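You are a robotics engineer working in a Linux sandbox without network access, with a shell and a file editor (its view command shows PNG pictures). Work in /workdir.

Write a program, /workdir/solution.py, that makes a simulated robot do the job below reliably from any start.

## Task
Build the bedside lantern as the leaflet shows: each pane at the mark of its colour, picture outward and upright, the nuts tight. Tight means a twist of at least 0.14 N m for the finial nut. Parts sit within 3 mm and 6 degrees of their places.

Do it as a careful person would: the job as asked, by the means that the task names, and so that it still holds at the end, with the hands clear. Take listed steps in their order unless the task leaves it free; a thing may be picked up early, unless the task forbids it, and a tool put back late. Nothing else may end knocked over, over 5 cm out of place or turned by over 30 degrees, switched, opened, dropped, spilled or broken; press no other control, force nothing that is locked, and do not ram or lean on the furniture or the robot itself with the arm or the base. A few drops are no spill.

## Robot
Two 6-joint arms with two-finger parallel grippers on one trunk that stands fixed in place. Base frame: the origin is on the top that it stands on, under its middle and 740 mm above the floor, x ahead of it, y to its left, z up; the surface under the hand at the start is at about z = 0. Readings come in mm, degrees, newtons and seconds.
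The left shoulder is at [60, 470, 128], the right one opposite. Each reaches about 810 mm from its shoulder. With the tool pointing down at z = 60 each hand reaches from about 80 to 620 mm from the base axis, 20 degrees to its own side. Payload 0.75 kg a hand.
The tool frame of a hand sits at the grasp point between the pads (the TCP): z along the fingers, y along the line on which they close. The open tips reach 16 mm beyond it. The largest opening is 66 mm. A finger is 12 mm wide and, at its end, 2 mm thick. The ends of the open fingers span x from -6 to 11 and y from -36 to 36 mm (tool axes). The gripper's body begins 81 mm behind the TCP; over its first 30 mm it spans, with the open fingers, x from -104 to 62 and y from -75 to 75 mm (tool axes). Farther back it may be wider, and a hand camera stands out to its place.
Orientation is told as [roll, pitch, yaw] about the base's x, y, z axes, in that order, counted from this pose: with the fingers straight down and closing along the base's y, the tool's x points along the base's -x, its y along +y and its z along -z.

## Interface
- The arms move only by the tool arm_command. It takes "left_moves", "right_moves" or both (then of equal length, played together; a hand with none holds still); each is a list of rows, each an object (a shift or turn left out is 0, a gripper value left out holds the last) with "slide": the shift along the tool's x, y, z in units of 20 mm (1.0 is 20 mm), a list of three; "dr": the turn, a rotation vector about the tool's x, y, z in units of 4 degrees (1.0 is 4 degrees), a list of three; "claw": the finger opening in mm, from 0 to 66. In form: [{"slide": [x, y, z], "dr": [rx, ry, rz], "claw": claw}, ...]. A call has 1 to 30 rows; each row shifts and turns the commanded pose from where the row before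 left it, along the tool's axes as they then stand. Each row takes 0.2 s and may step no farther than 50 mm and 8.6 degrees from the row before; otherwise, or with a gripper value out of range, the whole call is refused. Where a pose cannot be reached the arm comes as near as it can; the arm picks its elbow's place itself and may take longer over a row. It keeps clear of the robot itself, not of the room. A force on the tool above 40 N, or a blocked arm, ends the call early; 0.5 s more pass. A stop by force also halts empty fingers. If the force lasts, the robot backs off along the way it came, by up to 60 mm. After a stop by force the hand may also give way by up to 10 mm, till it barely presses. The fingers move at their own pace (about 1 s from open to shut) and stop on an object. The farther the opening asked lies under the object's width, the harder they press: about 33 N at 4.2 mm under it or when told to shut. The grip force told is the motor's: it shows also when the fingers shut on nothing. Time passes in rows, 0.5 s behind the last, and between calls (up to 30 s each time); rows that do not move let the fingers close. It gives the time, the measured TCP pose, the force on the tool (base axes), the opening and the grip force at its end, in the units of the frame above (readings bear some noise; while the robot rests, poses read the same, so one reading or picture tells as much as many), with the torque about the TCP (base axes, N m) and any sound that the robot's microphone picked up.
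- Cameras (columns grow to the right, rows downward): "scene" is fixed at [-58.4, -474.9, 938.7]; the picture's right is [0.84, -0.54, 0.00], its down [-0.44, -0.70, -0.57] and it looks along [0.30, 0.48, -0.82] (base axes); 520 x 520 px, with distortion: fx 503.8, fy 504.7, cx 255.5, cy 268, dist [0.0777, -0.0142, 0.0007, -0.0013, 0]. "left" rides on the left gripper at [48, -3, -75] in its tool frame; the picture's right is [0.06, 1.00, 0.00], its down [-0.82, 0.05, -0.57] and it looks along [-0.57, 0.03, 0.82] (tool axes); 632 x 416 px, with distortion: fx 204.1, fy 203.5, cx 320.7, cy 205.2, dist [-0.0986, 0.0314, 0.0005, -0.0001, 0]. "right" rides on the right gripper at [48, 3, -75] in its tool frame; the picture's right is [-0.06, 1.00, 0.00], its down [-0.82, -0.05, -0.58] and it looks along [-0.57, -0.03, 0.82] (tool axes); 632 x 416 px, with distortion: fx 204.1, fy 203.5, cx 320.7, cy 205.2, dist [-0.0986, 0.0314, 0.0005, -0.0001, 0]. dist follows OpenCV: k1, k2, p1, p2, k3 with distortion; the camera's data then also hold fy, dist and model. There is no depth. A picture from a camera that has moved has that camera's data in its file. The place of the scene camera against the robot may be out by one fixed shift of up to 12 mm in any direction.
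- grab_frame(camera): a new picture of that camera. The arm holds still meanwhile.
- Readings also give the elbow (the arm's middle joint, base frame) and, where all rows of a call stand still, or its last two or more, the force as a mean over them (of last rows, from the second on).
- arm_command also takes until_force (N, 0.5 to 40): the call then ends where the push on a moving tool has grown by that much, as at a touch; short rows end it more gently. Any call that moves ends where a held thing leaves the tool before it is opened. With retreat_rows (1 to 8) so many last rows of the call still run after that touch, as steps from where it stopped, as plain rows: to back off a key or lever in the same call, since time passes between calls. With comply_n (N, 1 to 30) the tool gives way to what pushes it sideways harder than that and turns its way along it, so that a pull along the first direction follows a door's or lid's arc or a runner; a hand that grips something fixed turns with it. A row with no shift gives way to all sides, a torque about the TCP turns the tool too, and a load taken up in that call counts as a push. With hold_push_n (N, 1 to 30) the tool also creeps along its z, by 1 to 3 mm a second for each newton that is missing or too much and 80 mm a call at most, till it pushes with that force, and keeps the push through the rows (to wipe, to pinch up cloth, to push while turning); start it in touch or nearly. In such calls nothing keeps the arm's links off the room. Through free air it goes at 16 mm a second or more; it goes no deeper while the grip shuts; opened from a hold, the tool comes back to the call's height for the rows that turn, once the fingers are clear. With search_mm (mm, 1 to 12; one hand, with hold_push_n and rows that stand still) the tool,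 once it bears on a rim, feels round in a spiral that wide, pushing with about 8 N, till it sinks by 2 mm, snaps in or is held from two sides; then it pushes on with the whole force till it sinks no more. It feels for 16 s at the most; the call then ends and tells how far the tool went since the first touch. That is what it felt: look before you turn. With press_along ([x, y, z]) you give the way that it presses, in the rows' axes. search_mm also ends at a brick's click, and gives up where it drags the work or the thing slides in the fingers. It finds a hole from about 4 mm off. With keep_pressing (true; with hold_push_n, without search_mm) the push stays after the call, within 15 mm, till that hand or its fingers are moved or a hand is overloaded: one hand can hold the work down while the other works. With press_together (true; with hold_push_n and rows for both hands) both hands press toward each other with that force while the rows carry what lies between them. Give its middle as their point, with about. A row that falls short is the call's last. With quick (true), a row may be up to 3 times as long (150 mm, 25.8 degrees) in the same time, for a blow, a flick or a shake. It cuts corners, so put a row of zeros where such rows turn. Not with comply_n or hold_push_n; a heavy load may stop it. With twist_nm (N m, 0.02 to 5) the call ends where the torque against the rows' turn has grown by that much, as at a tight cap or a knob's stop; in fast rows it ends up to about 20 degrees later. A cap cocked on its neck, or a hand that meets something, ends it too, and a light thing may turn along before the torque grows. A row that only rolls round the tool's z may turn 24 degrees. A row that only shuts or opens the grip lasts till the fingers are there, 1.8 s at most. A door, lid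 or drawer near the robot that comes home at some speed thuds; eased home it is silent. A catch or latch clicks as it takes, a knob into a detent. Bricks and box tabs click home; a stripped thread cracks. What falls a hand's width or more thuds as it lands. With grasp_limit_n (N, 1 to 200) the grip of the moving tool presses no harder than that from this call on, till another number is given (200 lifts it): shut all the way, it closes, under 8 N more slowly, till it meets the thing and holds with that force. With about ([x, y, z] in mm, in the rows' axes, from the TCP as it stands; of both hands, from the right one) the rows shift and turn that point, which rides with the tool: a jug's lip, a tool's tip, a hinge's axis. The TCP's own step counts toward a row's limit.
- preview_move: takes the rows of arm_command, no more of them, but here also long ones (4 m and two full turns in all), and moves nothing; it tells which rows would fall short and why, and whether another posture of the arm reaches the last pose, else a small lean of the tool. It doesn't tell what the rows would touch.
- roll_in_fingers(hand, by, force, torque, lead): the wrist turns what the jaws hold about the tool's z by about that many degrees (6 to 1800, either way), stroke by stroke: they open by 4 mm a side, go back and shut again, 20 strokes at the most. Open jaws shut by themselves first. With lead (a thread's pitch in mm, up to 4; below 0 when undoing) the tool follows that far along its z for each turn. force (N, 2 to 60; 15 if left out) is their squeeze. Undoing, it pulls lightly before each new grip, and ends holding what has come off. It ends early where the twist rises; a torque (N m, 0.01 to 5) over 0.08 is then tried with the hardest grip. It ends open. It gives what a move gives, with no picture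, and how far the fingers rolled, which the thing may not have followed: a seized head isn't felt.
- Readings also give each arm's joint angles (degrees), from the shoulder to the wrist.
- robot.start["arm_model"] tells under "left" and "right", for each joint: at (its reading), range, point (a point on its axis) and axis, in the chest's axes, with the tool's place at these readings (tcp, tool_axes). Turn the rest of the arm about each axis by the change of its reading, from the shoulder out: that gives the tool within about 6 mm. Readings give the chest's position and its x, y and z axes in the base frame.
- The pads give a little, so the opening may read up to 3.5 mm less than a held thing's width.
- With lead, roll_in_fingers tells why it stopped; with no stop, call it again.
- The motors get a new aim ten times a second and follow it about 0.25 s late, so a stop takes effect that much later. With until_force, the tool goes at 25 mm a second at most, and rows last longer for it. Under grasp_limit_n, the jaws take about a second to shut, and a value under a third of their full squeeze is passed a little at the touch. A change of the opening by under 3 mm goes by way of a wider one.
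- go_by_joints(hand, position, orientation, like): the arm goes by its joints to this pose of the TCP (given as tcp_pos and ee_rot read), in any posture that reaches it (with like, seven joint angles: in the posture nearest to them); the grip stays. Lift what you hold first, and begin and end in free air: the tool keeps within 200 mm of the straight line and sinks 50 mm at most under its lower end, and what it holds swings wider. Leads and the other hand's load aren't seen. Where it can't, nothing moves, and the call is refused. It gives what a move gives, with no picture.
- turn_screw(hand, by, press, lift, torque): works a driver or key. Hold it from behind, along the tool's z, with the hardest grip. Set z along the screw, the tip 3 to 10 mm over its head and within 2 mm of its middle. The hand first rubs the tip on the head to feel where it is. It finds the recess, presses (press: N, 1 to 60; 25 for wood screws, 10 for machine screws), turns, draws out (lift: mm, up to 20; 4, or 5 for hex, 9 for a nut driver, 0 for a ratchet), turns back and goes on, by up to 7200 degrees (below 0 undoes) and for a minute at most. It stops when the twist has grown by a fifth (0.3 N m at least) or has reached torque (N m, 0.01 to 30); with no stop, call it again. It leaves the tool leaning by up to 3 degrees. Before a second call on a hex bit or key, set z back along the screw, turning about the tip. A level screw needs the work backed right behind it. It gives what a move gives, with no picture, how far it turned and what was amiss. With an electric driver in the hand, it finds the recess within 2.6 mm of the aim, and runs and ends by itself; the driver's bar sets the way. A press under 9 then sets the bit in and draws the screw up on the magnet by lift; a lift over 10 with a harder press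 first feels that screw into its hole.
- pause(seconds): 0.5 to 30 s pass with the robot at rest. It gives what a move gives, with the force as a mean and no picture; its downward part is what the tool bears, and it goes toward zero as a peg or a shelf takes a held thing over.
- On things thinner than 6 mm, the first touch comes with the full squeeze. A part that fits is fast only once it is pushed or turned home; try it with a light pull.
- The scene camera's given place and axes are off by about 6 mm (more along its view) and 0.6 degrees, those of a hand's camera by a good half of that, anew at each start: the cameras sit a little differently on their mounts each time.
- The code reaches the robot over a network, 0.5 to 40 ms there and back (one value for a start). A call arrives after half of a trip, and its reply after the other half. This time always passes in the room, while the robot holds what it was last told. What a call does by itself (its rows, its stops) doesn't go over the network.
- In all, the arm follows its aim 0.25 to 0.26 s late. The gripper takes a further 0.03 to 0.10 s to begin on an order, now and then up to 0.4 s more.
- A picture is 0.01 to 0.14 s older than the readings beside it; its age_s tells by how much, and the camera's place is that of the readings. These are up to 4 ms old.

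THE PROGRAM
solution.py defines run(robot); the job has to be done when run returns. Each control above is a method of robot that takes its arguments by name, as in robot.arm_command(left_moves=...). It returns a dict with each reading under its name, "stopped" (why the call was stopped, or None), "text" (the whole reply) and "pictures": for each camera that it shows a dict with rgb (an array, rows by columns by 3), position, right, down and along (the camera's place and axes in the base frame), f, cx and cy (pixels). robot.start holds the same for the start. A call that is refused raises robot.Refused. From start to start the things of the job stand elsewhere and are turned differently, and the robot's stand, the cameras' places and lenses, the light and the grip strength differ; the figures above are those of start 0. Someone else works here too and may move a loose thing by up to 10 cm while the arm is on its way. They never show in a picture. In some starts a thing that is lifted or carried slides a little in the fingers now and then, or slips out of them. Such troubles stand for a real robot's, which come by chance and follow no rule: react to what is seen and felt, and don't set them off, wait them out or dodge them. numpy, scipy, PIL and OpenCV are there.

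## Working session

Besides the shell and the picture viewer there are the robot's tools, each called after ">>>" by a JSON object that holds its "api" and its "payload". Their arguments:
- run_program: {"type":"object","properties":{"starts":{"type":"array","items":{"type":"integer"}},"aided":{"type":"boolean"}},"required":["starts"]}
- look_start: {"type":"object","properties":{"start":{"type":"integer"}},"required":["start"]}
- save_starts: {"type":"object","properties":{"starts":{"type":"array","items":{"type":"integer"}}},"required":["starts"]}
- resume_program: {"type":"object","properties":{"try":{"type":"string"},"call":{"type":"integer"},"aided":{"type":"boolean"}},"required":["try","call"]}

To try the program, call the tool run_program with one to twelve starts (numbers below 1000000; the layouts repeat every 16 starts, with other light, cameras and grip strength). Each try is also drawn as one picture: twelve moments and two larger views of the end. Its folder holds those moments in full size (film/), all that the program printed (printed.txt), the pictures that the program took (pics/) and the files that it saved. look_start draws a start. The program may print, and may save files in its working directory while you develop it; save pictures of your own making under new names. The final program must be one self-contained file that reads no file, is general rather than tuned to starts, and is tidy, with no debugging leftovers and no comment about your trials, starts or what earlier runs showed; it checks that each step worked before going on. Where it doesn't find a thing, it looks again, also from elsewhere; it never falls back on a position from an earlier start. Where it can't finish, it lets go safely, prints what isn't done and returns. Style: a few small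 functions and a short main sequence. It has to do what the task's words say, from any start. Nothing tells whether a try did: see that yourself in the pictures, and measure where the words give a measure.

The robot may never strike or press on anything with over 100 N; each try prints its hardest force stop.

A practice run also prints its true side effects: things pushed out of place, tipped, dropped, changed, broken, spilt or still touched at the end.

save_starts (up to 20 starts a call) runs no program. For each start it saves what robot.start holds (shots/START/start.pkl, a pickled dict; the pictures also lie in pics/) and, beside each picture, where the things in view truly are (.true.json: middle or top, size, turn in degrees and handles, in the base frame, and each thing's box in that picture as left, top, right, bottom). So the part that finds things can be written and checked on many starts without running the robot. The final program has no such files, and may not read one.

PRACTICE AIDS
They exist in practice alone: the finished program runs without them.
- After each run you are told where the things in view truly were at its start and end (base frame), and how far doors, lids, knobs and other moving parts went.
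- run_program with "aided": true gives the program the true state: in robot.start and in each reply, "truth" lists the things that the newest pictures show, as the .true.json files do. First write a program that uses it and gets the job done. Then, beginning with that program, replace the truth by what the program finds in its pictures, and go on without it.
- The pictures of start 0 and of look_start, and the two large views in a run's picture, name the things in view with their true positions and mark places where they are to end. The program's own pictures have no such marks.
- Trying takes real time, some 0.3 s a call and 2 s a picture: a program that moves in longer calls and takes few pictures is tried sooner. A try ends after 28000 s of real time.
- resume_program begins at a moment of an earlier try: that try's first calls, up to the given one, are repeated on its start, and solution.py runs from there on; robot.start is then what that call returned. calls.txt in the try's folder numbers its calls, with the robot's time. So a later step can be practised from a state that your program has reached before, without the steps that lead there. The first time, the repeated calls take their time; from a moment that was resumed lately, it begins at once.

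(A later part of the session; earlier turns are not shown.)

```bash
cd /workdir; cat src/d_arm.py; cat devtools.py
```

```text
# ---------------------------------------------------------------- the arms

REACH_OF_JOINTS = np.array([9, 9, 7, 4, 4, 2])
SHOULDER, LAST_JOINT = np.eye(6)[[1, 5]]
STRETCHED = 28  # with less bend of the elbow, the robot may silently shorten a command


class Arm:
    """One arm: its calibrated tool and camera, and its motion."""

    def __init__(self, robot, scene, name):
        self.robot, self.scene, self.name = robot, scene, name
        self.side = 1 if name == "left" else -1
        self.root = pose((60, 470 * self.side, 128))
        self.other, self.mount, self.tension = None, None, np.zeros(6)
        scene.fixtures.append((ARM_FOOT, self.root))
        self.stand = Node(scene, None, self.root, (4, 2, 1.5, 0.25, 0.25, 0.25))
        self.joints = Joints(scene, self.stand, slack=(0.8, 0.5, 0.5, 2.5, 1.5, 2.5))
        self.tool = Node(scene, self.joints, slack=(0.5, 0.5, 0.7, 0.15, 0.15, 0.15))
        picture = robot.start["pictures"][name]
        self.note(robot.start)
        self.command, self.claw, self.in_step = self.reading, 66, False
        self.camera = Node(scene, self.tool, inv(self.reading) @ camera_pose(picture), (2.5, 2.5, 5, 0.3, 0.3, 0.3))

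    def note(self, reply):
        self.reply, self.stopped = reply, bool(reply.get("stopped")) or "out of reach" in reply.get("text", "")
        turn = Rotation.from_euler("xyz", reply[self.name + "_ee_rot"], degrees=True).as_rotvec(degrees=True)
        self.follow(pose(reply[self.name + "_tcp_pos"], turn) @ pose(turn=180 * Y))
        self.gap, self.squeeze = reply[self.name + "_finger_gap"], reply[self.name + "_grip_force"]
        self.force, self.twist = np.array(reply[self.name + "_contact_force"]), reply[self.name + "_moment"][2]

    def follow(self, reading):
        angles = joint_angles(self.root, reading)
        if self.joints.angles.any():
            travel = min(norm((angles - self.joints.angles) * (2, 2, 2, 1, 1, 1)) / 150, 1)
            self.tool.loosen(np.array([0.25, 0.25, 0.25, 0.06, 0.06, 0.06]) * math.sqrt(travel))
        self.reading, self.joints.angles = reading, angles

    def solve(self, tool):
        """The joint readings at which the tool truly has this pose."""
        return joint_angles(self.stand.local, tool @ inv(self.tool.local), 13) - self.joints.offsets

    def tool_at(self, angles):
        return joint_frames(self.stand.local, angles + self.joints.offsets)[-1] @ self.tool.local

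    def range_to(self, frame):
        return norm((frame - self.root)[:2, 3])

    def reaches(self, tool):
        angles = self.solve(tool)
        return bool(np.all((LOWEST <= angles) & (angles <= HIGHEST)))

    def play(self, path, claw=None):
        """Commands a list of joint angles, one for each row. Tells if the arm has followed."""
        self.claw = self.claw if claw is None else claw
        for batch in itertools.batched(path, 30):
            rows = []
            for angles in batch:
                goal = joint_frames(self.root, angles)[-1]
                step, self.command = unpose(inv(self.command) @ goal), goal
                rows.append({"slide": list(step[:3] / 20), "dr": list(step[3:] / 4), "claw": self.claw})
                self.in_step &= angles[2] > STRETCHED
            try:
                self.note(self.robot.arm_command(**{self.name + "_moves": rows}))
            except self.robot.Refused:
                self.stopped = True
            if self.stopped:
                self.command, self.in_step = self.reading, False
                return False
        return True

    def get_in_step(self):
        """After a stop or a stretch the robot's own aim is known only roughly; an absolute move in free air sets it anew."""
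        if self.in_step:
            return
        turn = Rotation.from_matrix((self.command @ pose(turn=180 * Y))[:3, :3]).as_euler("xyz", degrees=True)
        with contextlib.suppress(self.robot.Refused):
            self.note(self.robot.go_by_joints(hand=self.name, position=list(self.command[:3, 3]), orientation=list(turn),
                                              like=self.reply[self.name + "_joint angles"]))
            self.in_step = self.aim[2] > STRETCHED

    @property
    def held(self):
        return [thing for thing in self.scene.things if thing.parent is self.tool]

    @property
    def aim(self):
        return joint_angles(self.root, self.command)

    @property
    def lead(self):
        return self.aim - self.joints.angles - self.allowance(self.joints.angles)

    def allowance(self, angles):
        """How far the command has to lie ahead of the joints, against their friction and the arm's weight."""
        upper, fore = np.sin(np.cumsum(angles[1:3]) * RAD)
        load = upper + 0.75 * fore
        return self.tension * (0.1, 0.05 + 0.5 * abs(load), 0.48, 0.1, 0.15, 0.08) - (0, 0.95 * load, 0.5 * fore, 0, 0, 0)

    def rows(self, waypoints, pace, lead=0):
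        """Commands, row by row, for a way through the waypoints at about this many mm a row, with a soft start and stop."""
        fine = [self.aim]
        for start, goal in itertools.pairwise([self.joints.angles, *waypoints]):
            count = 1 + int(abs(goal - start).max() / 2)
            for angles in np.linspace(start, goal, count + 1)[1:]:
                self.tension = np.clip(self.tension + (goal - start) / count / 0.12, -1, 1)
                fine.append(angles + self.allowance(angles) + lead)
        frames = [joint_frames(self.root, angles)[-1] for angles in fine]
        steps = np.array([unpose(inv(a) @ b) for a, b in zip(frames, frames[1:])])
        cost = np.r_[0, np.cumsum(np.maximum(norm(steps[:, :3], axis=1) / pace, norm(steps[:, 3:], axis=1) / 8) + 1e-6)]
        speed = np.ones(1) if cost[-1] <= 0.5 else np.r_[0.5, np.ones(max(math.ceil(cost[-1] - 1), 0)), 0.5]
        marks = np.cumsum(speed) / speed.sum() * cost[-1]
        return list(np.array([np.interp(marks, cost, column) for column in np.array(fine).T]).T)

    def body(self, angles, claw):
        frames = joint_frames(self.stand.local, angles + self.joints.offsets)
        tool = frames[-1] @ self.tool.local
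        return [(jaws(round(claw)), tool), (HOUSING, tool), (ARM_TUBE, frames[3])]

    def clearance(self, angles, claw, alone=False):
        """The distance between the arm, with what it holds, and all else."""
        body = self.body(angles, claw) + [(thing.shape, self.tool_at(angles) @ thing.local) for thing in self.held]
        other = [] if alone else self.other.body(self.other.joints.angles, self.other.gap)
        return min(self.scene.clearance(body, self.held), gap_among(body, other) - 25)

    def raised(self, tool, height):
        """This pose higher up, drawn in toward the shoulder as far as the reach demands."""
        inward = unit((self.root[:3, 3] - tool[:3, 3]) * (1, 1, 0))
        poses = (shifted(tool, height * Z + step * inward) for step in range(0, 200, 10))
        return next(filter(self.reaches, poses), tool)

    def route(self, tool, claw):
        """Joint waypoints of a clear way to this pose, or None."""
        start, goal = self.joints.angles, self.solve(tool)
        if self.clearance(goal, claw) < 3:
            return None
        at_ends = min(self.clearance(start, claw), self.clearance(goal, claw)) - 1.5

        @functools.cache
        def clear(a, b, needed):
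            steps = list(np.linspace(a, b, 2 + int(norm(np.subtract(b, a) * REACH_OF_JOINTS) / 20)))
            return all(self.clearance(angles, claw) > needed for angles in steps[3::4] + steps)

        lifts = sorted(itertools.product((0, 40, 90, 160, 240), repeat=2), key=sum)
        detours = [[], [self.home], *([pointing((x, y * self.side, 300), -60 * self.side, 30)] for x in (280, 400) for y in (150, 0))]
        margins = [(14, 0 * X), *((6, 40 * aside) for aside in (0 * X, X, -X, Y, -Y))]
        for (margin, aside), detour, (up, down) in itertools.product(margins, detours, lifts):
            stops = self.raised(shifted(self.tool.world, aside), up), *detour, self.raised(shifted(tool, aside), down)
            way = [start, *map(self.solve, stops), goal]
            if all(clear(tuple(a), tuple(b), min(margin, at_ends)) for a, b in itertools.pairwise(way)):
                return way[1:]
        return None

    def try_travel(self, tool, claw=None):
        """By a clear way to a true tool pose. Tells if there was a way."""
        self.get_in_step()
        way = self.route(tool, max(self.gap, claw or 0))
        if way is None:
            return False
        path = self.rows(way, 35)
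        if not self.play(path + path[-1:], claw):
            raise Mishap(f"the {self.name} arm was stopped on its way")
        self.get_in_step()
        return True

    def travel(self, tool, claw=None):
        """Goes to a pose, and to that end sends the arms home if they are in each other's way."""
        for mover in (self.other, self, self.other, self):
            if self.try_travel(tool, claw):
                return
            if mover.away:
                mover.try_travel(mover.home)
        raise Mishap(f"the {self.name} arm finds no clear way")

    @property
    def home(self):
        return pointing((135, 345 * self.side, 280), -60 * self.side)

    @property
    def away(self):
        return norm(self.tool.world - self.home) > 40

    def park(self):
        if self.away:
            self.travel(self.home)

    def slide(self, tool):
        """On a straight line to a true tool pose, keeping up whatever lead the command has over the joints."""
        lead, start = self.lead, self.tool.world
        count = 1 + int(norm(tool[:3, 3] - start[:3, 3]) / 10)
        return self.play(self.rows([self.solve(between(start, tool, (k + 1) / count)) for k in range(count)], 12, lead))

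    def relax(self):
        """Takes the command back to the joints, so that the hand presses on nothing."""
        self.tension = np.zeros(6)
        self.play(self.rows([self.joints.angles], 12))

    def press(self):
        """Bears straight down from the shoulder and the elbow alone, too lightly for the held thing to slip."""
        for _ in range(3):
            if abs(missing := 0.42 * min(self.squeeze, 33) - self.force[2]) > 2.5:
                self.play([self.aim + np.clip(missing, -15, 15) * np.array([0, 0.08, 0.04, 0, 0, 0])])

    def shift(self, way):
        return self.slide(shifted(self.tool.world, way))

    def before_dip(self, frame, drop):
        """The pose from which a dip by so much leads to this frame."""
        shoulder = self.stand.local @ pose(turn=(self.joints.angles + self.joints.offsets)[0] * Z)
        return shoulder @ pose(turn=-drop / self.range_to(frame) / RAD * Y) @ inv(shoulder) @ frame

    def nudge(self, step):
        """A fine move of the joints. The robot ignores very small turns, so the last joint rocks a little meanwhile."""
        aim, angles, before = self.aim, self.joints.angles, self.allowance(self.joints.angles)
        self.tension = np.clip(self.tension + step / 0.12, -1, 1)
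        step = step + SHOULDER * (self.allowance(angles + step) - before)
        return self.play([aim + 0.4 * step + LAST_JOINT, aim + step - 0.7 * LAST_JOINT, aim + step])

    def dip(self, drop):
        """Lowers the hand from the shoulder alone, so that no other joint slips and the hand keeps its line."""
        return self.nudge(SHOULDER * drop / self.range_to(self.tool.world) / RAD)

    def steer(self, local, target, tolerance=0.5):
        """Swings a frame that rides on the tool over a target from the wrist alone, whose light joints stick the least."""
        for attempt in range(6):
            tool = self.tool.world
            frame, wrist = tool @ local, moved(tool, -HAND * Z)
            error = np.r_[(target - frame)[:2, 3], 0, 0.8 * unpose(target @ inv(frame))[5]]
            effect = np.c_[np.cross(np.eye(3), frame[:3, 3] - wrist) * RAD * (1, 1, 0.3), 0.8 * Z].T
            turn = np.linalg.lstsq(effect, error)[0]
            if norm(effect @ turn) < tolerance + 0.05 * attempt:
                return
            self.nudge(0.8 * (self.solve(pose(wrist, turn) @ pose(-wrist) @ tool) - self.solve(tool)))

    def wiggle(self):
        """Small circles of the wrist, which free a part that has caught in its guides."""
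        angles = np.arange(12) * math.pi / 3
        self.play([*self.aim + np.c_[np.zeros((12, 3)), np.sin(angles), np.cos(angles), 1.5 * np.sin(angles / 2)], self.aim])

    def roll(self, angle):
        """Turns the last joint alone to this angle."""
        start = self.aim
        return self.play(np.linspace(start, np.r_[start[:5], angle], 2 + int(abs(angle - start[5]) / 23)))

    def grip(self, claw):
        self.play([self.aim] * 3, claw)

    def photo(self):
        picture = self.robot.grab_frame(camera=self.name)["pictures"][self.name]
        if self.mount is None:
            self.mount = inv(self.reading) @ camera_pose(picture)
        self.follow(camera_pose(picture) @ inv(self.mount))
        return Photo(picture, self)


import sys,pickle,json,time,glob,traceback
sys.path[:0]=['/workdir','/workdir/tools']
import main as M
from main import *
np.set_printoptions(suppress=True,linewidth=200,precision=2)
def draw(photo,things,sc=2,flip=True):
    s=photo.arm.scene; im=cv2.resize((255*(photo.rgb/255.)**.7).astype(np.uint8)[...,::-1],None,fx=sc,fy=sc,interpolation=cv2.INTER_CUBIC); eye=photo.eye
    for t in things:
        E=s.visible_edges(photo,t,t.world)
        for u in photo.pixels(moved(inv(eye)@t.world,E[:,0])): cv2.circle(im,tuple(np.int32(((u+.5)*sc-.5)*16)),10,(0,255,0),-1,cv2.LINE_AA,4)
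    return im[::-1,::-1].copy() if flip else im
class Fake:
    def __init__(s,i): s.start=pickle.load(open(f'/workdir/shots/{i}/start.pkl','rb'))
def sd(scene,a,b):
    e=inv(adjoint(a.world))@(a.twists()-b.twists()); return np.sqrt(np.diag(e@scene.cov@e.T))
TRUTH={}; RECORD=[None]; VARIANTS=[]
class Rec:
    """counts calls, so that a state can be saved for resume_program"""
    def __init__(s,robot,n=0): s.__dict__['r']=robot; s.__dict__['n']=[n]
    def __getattr__(s,k):
        if k in('start','Refused'): return getattr(s.r,k)
        def call(**kw):
            s.n[0]+=1; r=getattr(s.r,k)(**kw)
            if RECORD[0]: pickle.dump((k,kw,{a:b if a!='pictures' else {c:{e:f for e,f in d.items() if e!='rgb'} for c,d in b.items()} for a,b in r.items() if a not in('truth','text')}),RECORD[0]); RECORD[0].flush()
            if k=='grab_frame' and r.get('truth'): TRUTH['now']=r['truth']
            if k=='go_by_joints': log(s.n[0],'  go_by_joints',kw['hand'],r['stopped'],'clock',r['clock'])
            return r
        return call
SHAPES={v:k for k,v in vars(M).items() if isinstance(v,Shape)}
def shape_named(n): return getattr(M,n) if isinstance(n,str) else jaws(n)
def save(name,robot,state):
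    import copyreg
    copyreg.pickle(Rec,lambda o:(int,()))
    copyreg.pickle(Shape,lambda o:(shape_named,(SHAPES.get(o,66),)))
    for a in state['arms']: a.reply={k:v for k,v in a.reply.items() if k!='pictures'}
    pickle.dump(dict(state,n=robot.n[0]),open(name+'.pkl','wb')); log('saved',name,'at call',robot.n[0])
def load(path,robot=None):
    st=pickle.load(open(path,'rb'))
    for a in st['arms']: a.robot=robot
    if robot: robot.n[0]=st['n']
    return st
LOG=[None]
def log(*a):
    if LOG[0] is None: LOG[0]=open('log.txt','w')
    print(*a,file=LOG[0],flush=True)
def f1(v,n=1): return '['+' '.join(f'{x:.{n}f}' for x in v)+']'
def true_of(t):
    c=moved(t.world,t.shape.middle); T=[x for x in TRUTH.get('now',()) if x['name'].endswith(t.name.split()[-1])]
    if not T: return ''
    x=min(T,key=lambda x:norm(x['centre']-c)); return f"true{f1(x['centre'],0)}y{x.get('yaw')}t{x.get('tilt')} d{f1(x['centre']-c,0)}"
def hook(robot,st,pictures=True):
    look0,carry0,plan0,play0,inspect0,site0,bring0=M.look,M.move_along,M.plan,M.Arm.play,M.inspect,M.work_site,M.bring
    def look(photo,things=None):
        sc=photo.arm.scene; before={t:inv(photo.eye)@t.world for t in sc.things}; r=look0(photo,things)
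        log(robot.n[0],' look',photo.arm.name[0],*[f"{t.name.replace(' pane','')}:{v:.2f}/{norm(unpose(inv(before[t])@inv(photo.eye)@t.world)[:3]):.1f}" for t,v in r.items()])
        if pictures and 'parts' in st: cv2.imwrite(f'o{robot.n[0]:04d}{photo.arm.name[0]}.jpg',draw(photo,list(r)),[cv2.IMWRITE_JPEG_QUALITY,80])
        return r
    def carry(arm,thing,place,h):
        r=carry0(arm,thing,place,h); log(robot.n[0],'  along',round(h,1),'at',f1(place.offset(thing)),f1(unpose(inv(place.above(0))@thing.world)[3:]),'F',f1(arm.force,0),'gap',arm.gap,arm.reply['stopped'] or ''); return r
    def plan(arms,t,*a,**k):
        t0=time.process_time(); r=plan0(arms,t,*a,**k); lean=round(tilt(r[1].tool@pose(turn=180*Y)))*np.sign(r[1].tool[2,0])
        log(robot.n[0],'PLAN',t.name,f1(t.world[:3,3],0),r[0].name,'lean',lean,'effort',[round(easiest_hold(t,r[0],r[1],p)[0]) for p in r[2:4]],'to',f1(r[3].above(0)[:3,3],0),'last' if r[4] else 'STOP',round(time.process_time()-t0,1),'s'); return r
    def inspect(arms,t):
        r=inspect0(arms,t); log(robot.n[0],'INSPECT',t.name,r,f1(t.world[:3,3]),'tilt',round(tilt(t.world)),true_of(t)); return r
    def site(arms,b):
        r=site0(arms,b); log('SITE',f1(r),'from',f1(unpose(b.world))); return r
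    def bring(arms,base,t,*a,**k):
        r=bring0(arms,base,t,*a,**k); st['done']=st.get('done',0)+1; log(robot.n[0],'DONE',t.name,'t',arms[0].reply['clock'],'cpu',round(time.process_time()),'base',f1(unpose(base.world))); save('s%02d'%st['done'],robot,st); return r
    J=open('joints.txt','w')
    def play(arm,path,*a,**k):
        a0,q0=arm.aim,arm.joints.angles; r=play0(arm,path,*a,**k)
        print(robot.n[0],arm.name[0],len(path),f"{arm.reply['clock']:.1f}",'d',f1(arm.aim-a0,2),'lead',f1(arm.aim-arm.joints.angles,2),'q',f1(arm.joints.angles,0),'p',f1(arm.tool.world[:3,3]),'F',f1(arm.force,0),'M',f1(arm.reply[arm.name+'_moment'],2),'gap',arm.gap,arm.reply[arm.name+'_grip_force'],*[l for l in arm.reply['text'].split('\n') if not l.startswith(('left_','right_','clock','chest','left joints','right joints','stops so far'))],file=J,flush=True)
        if not r: log(robot.n[0],'STOPPED',arm.name,arm.reply['stopped'])
        return r
    M.look,M.move_along,M.plan,M.Arm.play,M.inspect,M.work_site,M.bring=look,carry,plan,play,inspect,site,bring
    for n in ('take_hold','set_down','release','watch','check_hold','tighten','slide_base','back_off','new_stroke'):
        def wrap(f,n=n):
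            def g(arm,*a,**k):
                try: r=f(arm,*a,**k)
                except Failure as e: log(robot.n[0],'MISHAP in',n,e); raise
                t=a[0]; log(robot.n[0],n.upper(),arm.name[0],'t',arm.reply['clock'],'gap',arm.gap,f1(arm.tool.world[:3,3]),*(['ecc',f1(moved(inv(arm.tool.world)@t.world,(0,0,12))),'lean',f1((inv(arm.tool.world)@t.world)[:2,2]/RAD),'rod',f1(t.world[:2,3]),'yaw %.1f'%unpose(t.parent.world)[5]] if n=='new_stroke' else []),*((f1(unpose(t.local@t.grasp.tool if t.parent is arm.tool else t.local)),true_of(t)) if isinstance(t,Node) else ())); return r
            return g
        setattr(M,n,wrap(getattr(M,n)))
    insert0,steer0,wiggle0=M.insert,M.Arm.steer,M.Arm.wiggle
    def insert(arm,t,place,aside):
        log(robot.n[0],'INSERT',t.name,arm.name[0],'aside',f1(aside)); r=insert0(arm,t,place,aside)
        log(robot.n[0],'INSERTED' if r else 'NOTIN',t.name,'depth',place.depth,'at',f1(place.offset(t)),f1(unpose(inv(place.above(0))@t.world)[3:]),true_of(t)); return r
    def steer(arm,local,target,*a):
        n=robot.n[0]; steer0(arm,local,target,*a); log(robot.n[0],'  steer',robot.n[0]-n,'moves, left',f1(unpose(inv(target)@arm.tool.world@local)))
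    def wiggle(arm):
        wiggle0(arm); log(robot.n[0],'  WIGGLE F',f1(arm.force,0))
    M.insert,M.Arm.steer,M.Arm.wiggle=insert,steer,wiggle
    track0,thread0,tighten0=M.track,M.on_thread,M.tighten
    def track(photo,base):
        b=base.world; m0=M.Scene.measure; got=[]
        M.Scene.measure=lambda *a,**k:got.append(m0(*a,**k)) or got[-1]
        r=track0(photo,base); M.Scene.measure=m0
        log(robot.n[0],' track',photo.arm.name[0],'%.2f'%(got[0] or 0),f1(unpose(inv(b)@base.world)),'tilt %.1f'%tilt(base.world))
        if pictures and (not r or sys._getframe(1).f_code.co_name!='<listcomp>' and sys._getframe(1).f_code.co_name!='observe'): cv2.imwrite(f't{robot.n[0]:04d}{photo.arm.name[0]}.jpg',draw(photo,[base]),[cv2.IMWRITE_JPEG_QUALITY,80])
        return r
    def on_thread(arm,nut,seat,touch):
        r=thread0(arm,nut,seat,touch); log(robot.n[0],'THREAD',r,'rise %.1f'%((arm.tool.world-arm.tool_at(touch))[:3,3]@seat.parent.world[:3,2]),'F',f1(arm.force,0)); return r
    def tighten(arm,nut,seat):
        log(robot.n[0],'VARIANT',round(arm.squeeze),0); return tighten0(arm,nut,seat)
    turn0=M.turn_nut
    def turn_nut(arm,nut,base):
        n=robot.n[0]; t=5.2-nut.screwed; r=turn0(arm,nut,base)
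        log(robot.n[0],'TURN','v',0,'x','%.1f'%tip_height(arm,base),'from',n,'thread %.2f -> %.2f twist %.3f'%(t,5.2-nut.screwed,r))
        return r
    M.turn_nut=turn_nut
    M.track,M.on_thread,M.tighten=track,on_thread,tighten
    stock0=M.take_stock
    def take_stock(arms):
        st['arms']=arms; r=stock0(arms); st['base'],st['parts']=r; log(robot.n[0],'STOCK',*[t.name+f1(t.world[:3,3],0) for t in arms[0].scene.things]); save('s00',robot,st); return r
    M.take_stock=take_stock
@contextlib.contextmanager
def guard(robot,st):
    try: yield
    except Exception as e:
        tb=e.__traceback__; loc={}
        while tb:
            loc.update({k:v for k,v in tb.tb_frame.f_locals.items() if isinstance(v,(np.ndarray,Node,Arm,Grasp,Place,float))}); tb=tb.tb_next
        log(traceback.format_exc()); print('CRASH',repr(e)); save('crash',robot,dict(st,loc=loc))
def explain(a,way,claw=66):
    sc=a.scene; held=a.held
    for p,q_ in zip(way,way[1:]):
      for q in np.linspace(p,q_,6):
        body=a.body(q,claw); body+=[(t.shape,body[0][1]@t.local) for t in held]
        obs=[(t.shape,t.world,t.name) for t in sc.things if t not in held]+[(*f,SHAPES[f[0]]) for i,f in enumerate(sc.fixtures)]+[(*b,'other') for b in a.other.body(a.other.joints.angles,a.other.gap)]
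        g=sorted((round(gap_between(*b,*o[:2])),i,o[2]) for o in obs for i,b in enumerate(body))
        print(f1(body[0][1][:3,3],0),f1(q,0),g[:3])
def full(robot):
    RECORD[0]=open('replies.pkl','wb'); pickle.dump(robot.start,RECORD[0]); open('main_copy.txt','w').write(open('/workdir/main.py').read())
    robot=Rec(robot); st={}; hook(robot,st)
    with guard(robot,st): M.run(robot)
    log('END',robot.n[0],'cpu',round(time.process_time()))
```

```bash
cd /workdir; cat src/e_look.py; cat src/f_plan.py
```

```text
# ---------------------------------------------------------------- looking

def look(photo, things=None):
    """Updates the estimate from a photo. Gives the share of edges found for each thing in view."""
    eye, scene = photo.eye[:3, 3], photo.arm.scene
    things = things or [thing for thing in scene.things if thing.parent not in scene.things and thing.shape.radius > 50]
    ranges = {thing: norm(thing.world[:3, 3] - eye) / thing.shape.radius for thing in things}
    with photo.recalled():
        found = {thing: scene.measure(photo, thing) for thing in sorted(things, key=ranges.get) if ranges[thing] < 28}
    return {thing: share for thing, share in found.items() if share is not None}


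PLAY_OF_BASE = {0: np.zeros(6), 0.04: (3, 3, 0.5, 0.7, 0.7, 2), 0.08: (7, 7, 1, 1.5, 1.5, 4), 0.16: (15, 15, 1, 1.5, 1.5, 10)}


def track(photo, base):
    """Measures the base, which may have slid or tipped as far as a better fit makes up for. Tells if it is seen."""
    scene, edges, best = base.scene, base.scene.visible_edges(photo, base, base.world), (0.5, np.zeros(6))
    with photo.recalled():
        frame, cov = inv(photo.eye) @ base.world, scene.relation(photo.arm.camera, base)[1]
        for handicap, slack in PLAY_OF_BASE.items():
            if len(edges) > 120 and best[0] + handicap < 0.87:
                best = max(best, (fit_edges(photo, frame, edges, cov + spread(slack))[2] - handicap, slack), key=first)
        base.loosen(best[1])
        return (scene.measure(photo, base, edges, 0.5) or 0) >= 0.5


def measure_mount(photo):
    """Finds the camera's place on the gripper from the outline of the open fingers."""
    shares = np.linspace(0.05, 0.95, 12)[:, None]
    edges = np.vstack([np.stack([finger[a] + shares * (finger[b] - finger[a]), 0 * shares + (finger[b] - finger[a]) / 12], 1)
                       for finger in fingers(photo.gap) for a, b in ((0, 2), (1, 3), (0, 1))])
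    return photo.arm.scene.measure(photo, photo.arm.tool, edges, 0.6)


def gaze(arm, target, azimuth, dip, distance, roll=0):
    """The tool pose at which the camera sees the target in the free part of its picture."""
    turn = pointing((0, 0, 0), azimuth, 90 - dip)
    eye = target - distance * turn[:3, 2]
    turn = turn @ pose(turn=roll * Z) @ pose(turn=10 * Y)
    return shifted(turn, eye - turn[:3, :3] @ arm.camera.local[:3, 3])


def best_fit(photo, thing, guesses, slack):
    """Fits the thing from each of several poses. Gives the largest share of edges found, and that fit's pose."""
    eye, fits = photo.eye, [(0, guesses[0])]
    for guess in guesses:
        edges = thing.scene.visible_edges(photo, thing, guess)
        if len(edges) >= 12:
            step, _, found = fit_edges(photo, inv(eye) @ guess, edges, spread(slack))
            fits.append((found, nudged(guess, step)))
    return max(fits, key=first)


# ---------------------------------------------------------------- finding things by their colours

CELL = 3
GRID = np.stack(np.meshgrid(np.arange(-60, 680, CELL), np.arange(-560, 640, CELL), 0, indexing="ij"), -1)[:, :, 0]
MARKS = ("green", "blue", "red", "yellow")
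COLOURS = {  # hue, its tolerance, least saturation, least and greatest brightness against the surroundings
    "green": (112, 30, 0.25, 0.25, 9), "blue": (218, 25, 0.2, 0.25, 9), "red": (5, 12, 0.5, 0.6, 9),
    "yellow": (44, 10, 0.55, 0.7, 9), "wood": (16, 16, 0.22, 0.08, 0.85), "brass": (41, 9, 0.55, 0.15, 9)}

POSTS_IN_JIG = [pose((-120, 140 + 66 * k, BOARD_TOP)) for k in range(4)]
PANES_IN_JIG = [pose((x, y, BOARD_TOP), -1.5 * Y) @ pose(turn=180 * Z) for x in (-20, 100) for y in (170, 305)]
FRAME_IN_JIG = pose((65, -205, 21))
RACKS = Shape([moved(place, box((-8, -45, 0), (8, 45, 16))) for place in PANES_IN_JIG]
              + [moved(FRAME_IN_JIG, box((-75, -75, -12), (75, 75, -6)))], spacing=20)
POST_PLACES = np.array([place[:3, 3] for place in POSTS_IN_JIG])

PATTERNS = {  # colour, height, weight, and the points where to look for it
    BASE: [(colour, BOARD_TOP + BASE_TOP, weight, moved(pose(turn=90 * k * Z), points)) for k, colour in enumerate(MARKS)
           for weight, points in ((0.25, box((68, -15, 0), (72, 15, 0))[::2]), (-0.25, [(45, 0, 0), (95, 0, 0)]))],
    BOARD: [("wood", 29, 0.5, circle(57, 0, 8, FRAME_IN_JIG[:2, 3])), ("wood", 29, -0.25, circle(12, 0, 4, FRAME_IN_JIG[:2, 3])),
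            ("wood", 29, -0.25, circle(105, 0, 8, FRAME_IN_JIG[:2, 3])),
            ("wood", 110, 0.5, POST_PLACES), ("wood", 110, -0.5, POST_PLACES + 33 * Y)],
    ROOF: [("wood", 16, 0.6, circle(42, 0, 4)), ("wood", 16, -0.6, circle(62, 0, 8)), ("brass", 40, 0.5, circle(3, 0, 4))],
    CANDLE: [("white", 38, 2, circle(11, 0, 8)), ("white", 38, -2, circle(34, 0, 12))],
    FRAME: [("wood", 20, 1, circle(57, 0, 8)), ("wood", 20, -0.5, circle(12, 0, 4)), ("wood", 20, -0.5, circle(105, 0, 8))],
    POST: [("wood", height, weight, circle(radius, 0, 4)) for height in (60, 110) for weight, radius in ((0.5, 4), (-0.5, 30))],
    NUT: [("brass", 15, 1, circle(4, 0, 4)), ("brass", 15, -1, circle(24, 0, 8))],
    "lying post": [("wood", 24, 1, [(x, 0, 0) for x in range(-48, 49, 16)]), ("wood", 24, -0.6, box((-40, -30, 0), (40, 30, 0))),
                   ("wood", 24, -0.4, [(-78, 0, 0), (78, 0, 0)])],
}
PATTERN_YAWS = {BASE: range(0, 360, 6), BOARD: range(-10, 11, 2), ROOF: range(0, 90, 10), FRAME: range(0, 90, 6),
                "lying post": range(0, 180, 6)}


def coloured(photo, colour):
    """How much each pixel has of this colour."""
    hue, saturation, value = cv2.split(cv2.cvtColor(photo.rgb.astype(np.float32), cv2.COLOR_RGB2HSV))
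    value = value / np.percentile(value[photo.free > 0], 80)
    if colour == "white":
        return np.float32(value * (1 - saturation)).clip(0.5)
    middle, tolerance, least, darkest, brightest = COLOURS[colour]
    return np.float32((abs((hue - middle + 180) % 360 - 180) < tolerance) & (saturation > least)
                      & (darkest < value) & (value < brightest))


def plan_view(photos, colour, height):
    """For each cell of the grid, how much of this colour the photos show at this height over it."""
    total, views = 0.03 * (colour == "white"), 0.05
    for photo in photos:
        points = moved(inv(photo.eye), GRID + height * Z)
        weight = photo.shows(points) * np.minimum(1, (380 / norm(points, axis=-1)) ** 3)
        total += weight * cv2.remap(coloured(photo, colour), np.float32(photo.pixels(points)), None, cv2.INTER_LINEAR)
        views += weight
    view = np.float32(total / views)
    return cv2.GaussianBlur(cv2.dilate(view, np.ones((3, 3))) if colour in MARKS else view, (0, 0), 0.8)


def spot(photos, shape, penalty=0, level=0):
    """The score and the pose on the table, or at a level over it, at which a shape's pattern of colours fits best."""
    keys = {(colour, height) for colour, height, _, _ in PATTERNS[shape]}
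    views = {(colour, height): plan_view(photos, colour, height + level) for colour, height in keys}
    options = []
    for yaw in PATTERN_YAWS.get(shape, [0]):
        score = sum(weight / len(points) * np.roll(views[colour, height], -cells, (0, 1))
                    for colour, height, weight, points in PATTERNS[shape]
                    for cells in (moved(pose(turn=yaw * Z), points)[:, :2] / CELL).round().astype(int)) - penalty
        cell = np.unravel_index(score.argmax(), score.shape)
        options.append((score[cell], pose(GRID[cell] + level * Z, yaw * Z)))
    return max(options, key=first)


def taken(scene, sought=None, height=20):
    """The cells of the grid on which other things stand."""
    placed = [(thing.shape, thing.world) for thing in scene.things if sought not in (thing, thing.parent)] + scene.fixtures
    return sum(shape.distances(moved(inv(place), GRID + height * Z)) < (14 if shape is NUT else 10) for shape, place in placed) > 0


def on_floor(scene, place):
    return shifted(place, scene.floor(place[:3, 3]) * Z)


# ---------------------------------------------------------------- taking stock

SURVEY = (  # for the right arm: the point looked at, azimuth, dip, distance and roll
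    (280, 20, 65, 50, 380, 0), (280, 20, 90, 45, 380, 60), (280, 20, 45, 48, 380, 80), (280, 10, 42, 55, 380, 0),
    (280, 20, 65, 42, 400, -70), (280, 20, 95, 50, 380, -50), (280, -40, 65, 65, 330, 0), (140, -60, 100, 65, 340, 0),
    (420, -230, 30, 65, 330, 0), (430, -400, 5, 65, 330, 0), (250, -330, 40, 85, 320, 0))
PANE_HUES = {"green": 90, "blue": 200, "red": 22, "yellow": 47}


def survey(arms):
    """Photos of the whole table from both hands."""
    photos = []
    for arm in arms:
        arm.other.park()
        for x, y, azimuth, dip, distance, roll in SURVEY:
            with contextlib.suppress(Mishap):
                arm.travel(gaze(arm, (x, -arm.side * y, 20), -arm.side * azimuth, dip, distance, -arm.side * roll), 66)
                photos.append(arm.photo())
                measure_mount(photos[-1])
    return photos


def find_base(photos, base):
    """Finds the base by its four marks, and ties each photo that shows it well to it."""
    sightings = sorted(((*spot([photo], BASE), photo) for photo in photos), key=first, reverse=True)
    base.put(base.scene.table, shifted(sightings[0][1], BOARD_TOP * Z), (40, 40, 3, 2, 2, 10))
    tied = 0
    for _, rough, photo in sightings[:16]:
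        found, frame = best_fit(photo, base, [shifted(rough, BOARD_TOP * Z)], (6, 6, 12, 3, 3, 3))
        if found > 0.65:
            base.scene.hint(photo, base, frame, (2, 2, 3, 1, 1, 1))
            look(photo)
            tied += 1
    return tied >= 2


def pane_hue(photos, pane):
    """The usual hue along the border of a pane's face."""
    face = np.array([(0, y, z) for y in (-38, 38) for z in range(35, 110, 10)] + [(0, y, 105) for y in range(-30, 31, 10)])
    pixels = []
    for photo in photos:
        points, eye = moved(pane.world, face), photo.eye
        for other in pane.scene.things:
            if other is not pane:
                points = points[~other.shape.hides(moved(inv(other.world), points), moved(inv(other.world), eye[:3, 3]))]
        points = moved(inv(eye), points)
        columns, rows = photo.pixels(points[photo.shows(points)]).round().astype(int).T
        pixels += list(photo.rgb[rows, columns])
    return np.median((cv2.cvtColor(np.float32([pixels]), cv2.COLOR_RGB2HSV)[0, :, 0] + 40) % 360) - 40


def find_jig(photos, scene):
    """Finds the board on which the posts, the panes and the top frame stand ready, and tells the panes apart."""
    score, board = spot(photos, BOARD)
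    if score < 0.4:
        raise Failure("the posts and the top frame are not to be seen")
    jig = Node(scene, scene.table, board, (4, 4, 0.3, 0.05, 0.05, 1))
    posts = [Node(scene, jig, place, (1, 1, 0.3, 0.3, 0.3, 1), POST, "post") for place in POSTS_IN_JIG]
    panes = [Node(scene, jig, place, (1, 1, 0.3, 0.3, 1, 1), PANE, "pane") for place in PANES_IN_JIG]
    frame = Node(scene, jig, FRAME_IN_JIG, (1, 1, 0.3, 0.3, 0.3, 1), FRAME, "top frame")
    for part in posts + panes:
        part.depth = 16
    for photo in photos:
        look(photo)
    scene.board = jig.world
    scene.fixtures += [(shape, jig.world) for shape in (BOARD, RACKS, LEAFLET)]
    hues = {pane: pane_hue(photos, pane) for pane in panes}
    panes = min(itertools.permutations(panes),
                key=lambda order: sum((hues[pane] - PANE_HUES[colour]) ** 2 for pane, colour in zip(order, MARKS)))
    for pane, colour in zip(panes, MARKS):
        pane.name = colour + " pane"
    return posts, panes, frame


def find_loose(photos, scene, shape, name):
    return Node(scene, scene.table, on_floor(scene, spot(photos, shape, taken(scene))[1]), ASKEW, shape, name)


def photos_of(arm, target, distance):
    """Photos of a point from up to three sides."""
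    outward, photos = heading(target - arm.root[:3, 3]), []
    for turn in (-50, 50, 0):
        for share, back, dip in itertools.product((1, 0.5), (0, 50, 120), (50, 65, 35, 80) if turn else (70, 55, 40, 85)):
            view = gaze(arm, target, outward + turn * share, dip, distance + back)
            if arm.reaches(view) and arm.clearance(arm.solve(view), 66, alone=True) > 20:
                arm.travel(view, 66)
                photos.append(arm.photo())
                break
    return photos


def joint_fit(photos, thing, frame, cov, least_seen=0):
    """Fits the thing to several photos at once. Gives the share of edges found in each that shows it, and the pose."""
    for scale in (1, 0.6, 0.3):
        views = [(photo, inv(photo.eye) @ frame, thing.scene.visible_edges(photo, thing, frame)) for photo in photos]
        views = [view for view in views if len(view[2]) >= max(12, least_seen)]
        if views:
            frame = nudged(frame, coarse_step(views, cov * scale ** 2))
    return [best_fit(view[0], thing, [frame], (0.6, 0.6, 0.6, 0.3, 0.3, 0.3))[0] for view in views], frame


def lying(height, lean, middle):
    return [pose(height * Z, yaw * Z) @ pose(turn=lean * Y) @ pose(-middle * Z) for yaw in range(0, 360, 20)]


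SNUG, LEVEL, ASKEW = (0.6, 0.6, 0.6, 0.5, 0.5, 0.5), (3, 3, 3, 0.3, 0.3, 6), (5, 5, 5, 7, 7, 6)
TURNED = [pose(turn=yaw * Z) for yaw in range(0, 90, 15)]
STANDING = {CANDLE: [pose()], NUT: [pose()], ROOF: TURNED, FRAME: TURNED, POST: TURNED}
FALLEN = {CANDLE: lying(19, 90, 20), NUT: lying(10, 116, 9), POST: lying(11, 90, 60)}


def fit_at(photos, thing, guess):
    """Tries the ways in which the thing may stand or lie at this place. Gives the best one's score, pose and slack."""
    shape, fits = thing.shape, []
    ground = pose((*moved(guess, shape.middle)[:2], moved(guess, shape.points)[:, 2].min()))
    standing = [ground @ attitude for attitude in STANDING.get(shape, ())]
    fallen = [ground @ attitude for attitude in FALLEN.get(shape, ())]
    others = [(other.shape, other.world) for other in thing.scene.things if other.shape is shape and other is not thing]
    for frames, slack, bonus in (([guess, *standing, *fallen], ASKEW, 0), (standing, LEVEL, 0.07)):
        for shares, frame in (joint_fit(photos, thing, frame, spread(slack), shape.radius / 2) for frame in frames):
            possible = len(shares) > 1 and gap_among([(shape, frame)], others) > -3
            fits.append((np.mean(shares) + bonus if possible else 0, frame, slack))
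    return max(fits, key=first)


def whereabouts(photos, thing, barred):
    """Poses at which the photos suggest that a thing has got to: on the table or, for a nut, on the top frame."""
    scene = thing.scene
    patterns = [POST, "lying post"] if thing.shape is POST else [thing.shape] if thing.shape in PATTERNS else []
    places = [on_floor(scene, spot(photos, pattern, barred | taken(scene, thing))[1]) for pattern in patterns]
    for frame in (other.world for other in scene.things if other.shape is FRAME and thing.shape is NUT):
        level = frame[2, 3] + FRAME_HEIGHT
        beyond = FRAME.distances(moved(inv(frame), GRID + level * Z)) > 2
        score, place = spot(photos, NUT, barred | beyond | taken(scene, thing, level + 12), level - BOARD_TOP / 2)
        places += [shifted(place, BOARD_TOP / 2 * Z)] * int(score > 0.3)
    return places


def inspect(arms, thing):
    """Looks closely at the thing's supposed place and around it, and finds how it stands or lies. Tells if it is there."""
    scene, middle = thing.scene, moved(thing.world, thing.shape.middle)
    arm = min(arms, key=lambda arm: arm.range_to(pose(middle)))
    photos = photos_of(arm, middle, 150 + thing.shape.radius)
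    for photo in photos if thing.parent.shape is BASE else ():
        track(photo, thing.parent)
    found, frame, slack = fit_at(photos, thing, thing.world)
    doubtful = found < (0.55 if thing.parent.shape is BASE else 0.85)
    for place in whereabouts(photos, thing, norm((GRID - middle)[..., :2], axis=-1) > 130) if doubtful else ():
        spotted = fit_at(photos, thing, place)
        if spotted[0] > found + 0.07:
            found, frame, slack = spotted
    if found < 0.52:
        return False
    if norm(frame[:3, 3] - thing.world[:3, 3]) > 7:
        thing.parent, thing.depth = scene.table, 0
    thing.put(thing.parent, inv(thing.parent.world) @ frame, np.divide(slack, 3), thing.depth)
    for photo in photos:
        look(photo, [thing])
    return True


def locate(arms, thing):
    """Finds the thing where it is supposed to be or, failing that, anywhere on the table."""
    if inspect(arms, thing):
        return
    photos, barred = survey(arms), np.zeros(GRID.shape[:2], bool)
    for _ in range(3):
        for place in whereabouts(photos, thing, barred):
            thing.put(thing.scene.table, place, ASKEW)
            if inspect(arms, thing):
                return
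            barred |= norm((GRID - place[:3, 3])[..., :2], axis=-1) < 30
    raise Failure(f"the {thing.name} is not to be found")


# ---------------------------------------------------------------- planning how to carry a part

PAD, HOVER, REGRIP = np.array([3, 0, 11]), 35, 90


class Grasp:
    """A way to hold a part: the tool's pose in the part's frame, and the width between the fingers."""

    def __init__(self, point, yaw, lean, width, cost=0, pad=PAD, roll=0):
        self.tool = pointing(point, yaw, lean) @ pose(turn=roll * Z) @ pose(-pad)
        self.width, self.opening, self.cost = width, width + 16, abs(lean) + cost


def leans(*angles):
    return [sign * angle for angle in angles for sign in (1, -1)]


GRASPS = {
    POST: [Grasp((0, 0, 85), 0, lean, 22) for lean in (0, *leans(10, 20, 30, 40), 50)],
    PANE: [Grasp((0, aside, 85), yaw, lean, 3, abs(aside))
           for yaw in (90, 270) for lean in (0, *leans(10, 20, 30, 40)) for aside in (0, 15, -15)],
    FRAME: [Grasp((54.5, 0, 3), yaw, lean, 41) for yaw in (90, 270) for lean in (0, *leans(10, 20, 30))],
    NUT: [Grasp((0, 0, 9), 0, 0, 19.5, pad=9.5 * Z),
          *(Grasp((0, 0, 8.5), 0, lean, 19.5, pad=PAD + 2 * Z) for lean in leans(20, 40, 70, 90, 116, 140))],
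    CANDLE: [Grasp((0, 0, 18), 0, 0, 38), *(Grasp((0, 0, 21), 0, lean, 38) for lean in leans(20, 40, 50, 70, 115)),
             *(Grasp((0, 0, 14), 0, lean, 38) for lean in leans(80, 90)),
             *(Grasp((0, 0, 6), 0, lean, 38, 40, PAD + 3 * Z) for lean in leans(90)),
             *(Grasp((0, 0, 19), 0, 90, 38, 60, PAD + 13 * Z, roll) for roll in leans(90))],
    ROOF: [Grasp((0, 0, 35), yaw, lean, 12) for yaw in range(0, 90, 15) for lean in (0, *leans(15, 30))],
}
SYMMETRY = {POST: 4, PANE: 1, FRAME: 4, NUT: 24, CANDLE: 24, ROOF: 4}


class Place:
    """A pose on a parent where a part can rest. For `depth` above it the part is guided."""

    def __init__(self, parent, local, depth=0, plumb=False):
        self.parent, self.local, self.depth, self.plumb = parent, local, depth, plumb

    def above(self, height, aside=0):
        return self.parent.world @ shifted(self.local, height * Z + aside)

    def offset(self, thing):
        return moved(inv(self.parent.world), thing.world[:3, 3]) - self.local[:3, 3]

    def has(self, thing):
        upright = tilt(inv(self.above(0)) @ thing.world) < (3 if thing.shape.radius > 40 else 12)
        return upright and np.all(abs(self.offset(thing) + 4 * Z) < (4, 4, 6.5))

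    def turned(self, angle):
        return Place(self.parent, self.local @ pose(turn=angle * Z), self.depth, self.plumb)


def strain(arm, tool):
    """How awkward a pose is for the arm; infinite if it is out of reach."""
    angles = arm.solve(tool)
    room = np.minimum(angles - LOWEST, HIGHEST - angles)
    return np.inf if room.min() < 0 else np.clip((20, 20, 30, 100, 15, 80) - room, 0, None) @ (1, 1, 1.2, 0.3, 1, 0.2)


def height_over_pads(shape, place, tool):
    return moved(place, shape.points)[:, 2].max() - moved(tool, PAD)[2]


def easiest_hold(thing, arm, grasp, place):
    """The least effort of holding the thing at a place, and the place turned as the part's symmetry allows for that."""
    options, best = [], (np.inf, place)
    for angle in range(0, 360, 360 // SYMMETRY[thing.shape]) if not (place.plumb and grasp.cost) else ():
        turned = place.turned(angle)
        low = turned.above(0) @ grasp.tool
        effort = strain(arm, low)
        if effort < np.inf:
            top = shifted(low, (max(place.depth, height_over_pads(thing.shape, turned.above(0), low)) + HOVER) * Z)
            unwound = 0.6 * abs(arm.solve(top)[5] + 152) if place.plumb and thing.shape is NUT else 0
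            options.append((effort + strain(arm, top) + unwound, turned, low, top))
    for effort, turned, low, top in sorted(options, key=first):
        if effort >= best[0]:
            break
        tips, *body = arm.body(arm.solve(low), grasp.opening)
        body += arm.body(arm.solve(top), grasp.opening) + arm.body(arm.solve(between(low, top, 0.5)), grasp.opening)[1:]
        if ((leeway := thing.scene.clearance([tips], [thing])) > -3 and (room := thing.scene.clearance(body, [thing])) > -1
                and gap_among(body, arm.other.body(arm.other.solve(arm.other.home), 66)) > 48):
            best = min(best, (effort + np.clip((1 - leeway, 18 - room, 5 - room), 0, None) @ (40, 6, 60), turned), key=first)
    return best


def plan(arms, thing, seat, stops, failed):
    """Arm, grasp, start and end of the first leg of the easiest way to the seat, by way of two stops at most."""
    hold = functools.lru_cache(None)(functools.partial(easiest_hold, thing))
    start, ends = Place(thing.parent, thing.local, thing.depth), [(0, seat)]
    ways = list(itertools.product(arms, GRASPS[thing.shape]))

    def onward(way):
        best = (np.inf, None)
        for rest, end in ends:
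            if rest < best[0]:
                best = min(best, (rest + hold(*way, end)[0], end), key=first)
        return best[0] + way[1].cost + 30 * failed.count(way), best[1]

    legs = [(np.inf,)]
    for stage in range(3):
        for way in ways:
            if hold(*way, start)[0] < np.inf:
                effort, end = onward(way)
                legs.append((effort + hold(*way, start)[0] + REGRIP * stage, way, end))
        if stage == 2 or min(legs, key=first)[0] < REGRIP * (stage + 1.3):
            break
        rests = [(rest, way) for way in ways if (rest := onward(way)[0]) < np.inf]
        ends = sorted(((min(rest + hold(*way, stop)[0] for rest, way in rests), stop) for stop in stops if rests), key=first)
    if min(legs, key=first)[0] == np.inf:
        raise Failure(f"no arm can bring the {thing.name} to its place")
    _, way, end = min(legs, key=first)
    return (*way, hold(*way, start)[1], hold(*way, end)[1], end is seat)


def free_spots(thing):
    """Places on the board and the table where the thing can be set down for a new grip."""
    scene, room, spots = thing.scene, thing.shape.radius + 12, []
    others = [(other.shape, inv(other.world)) for other in scene.things if other is not thing]
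    others += [(shape, inv(place)) for shape, place in scene.fixtures if shape not in (TABLE, BOARD)]
    for column, row in itertools.product(range(3, 12), range(-9, 10)) if thing.shape is not PANE else ():
        point = np.array([40 * column, 40 * row, 25])
        if (scene.floor(point, room) == scene.floor(point, -room)
                and all(shape.distances(moved(frame, point)) > room for shape, frame in others)):
            ground = pose((*point[:2], scene.floor(point) + 1))
            fallen = FALLEN.get(thing.shape, [])[::3] if tilt(thing.world) > 60 and column % 2 and row % 2 else []
            spots += [Place(scene.table, ground @ attitude) for attitude in (pose(), *fallen)]
    return spots
```

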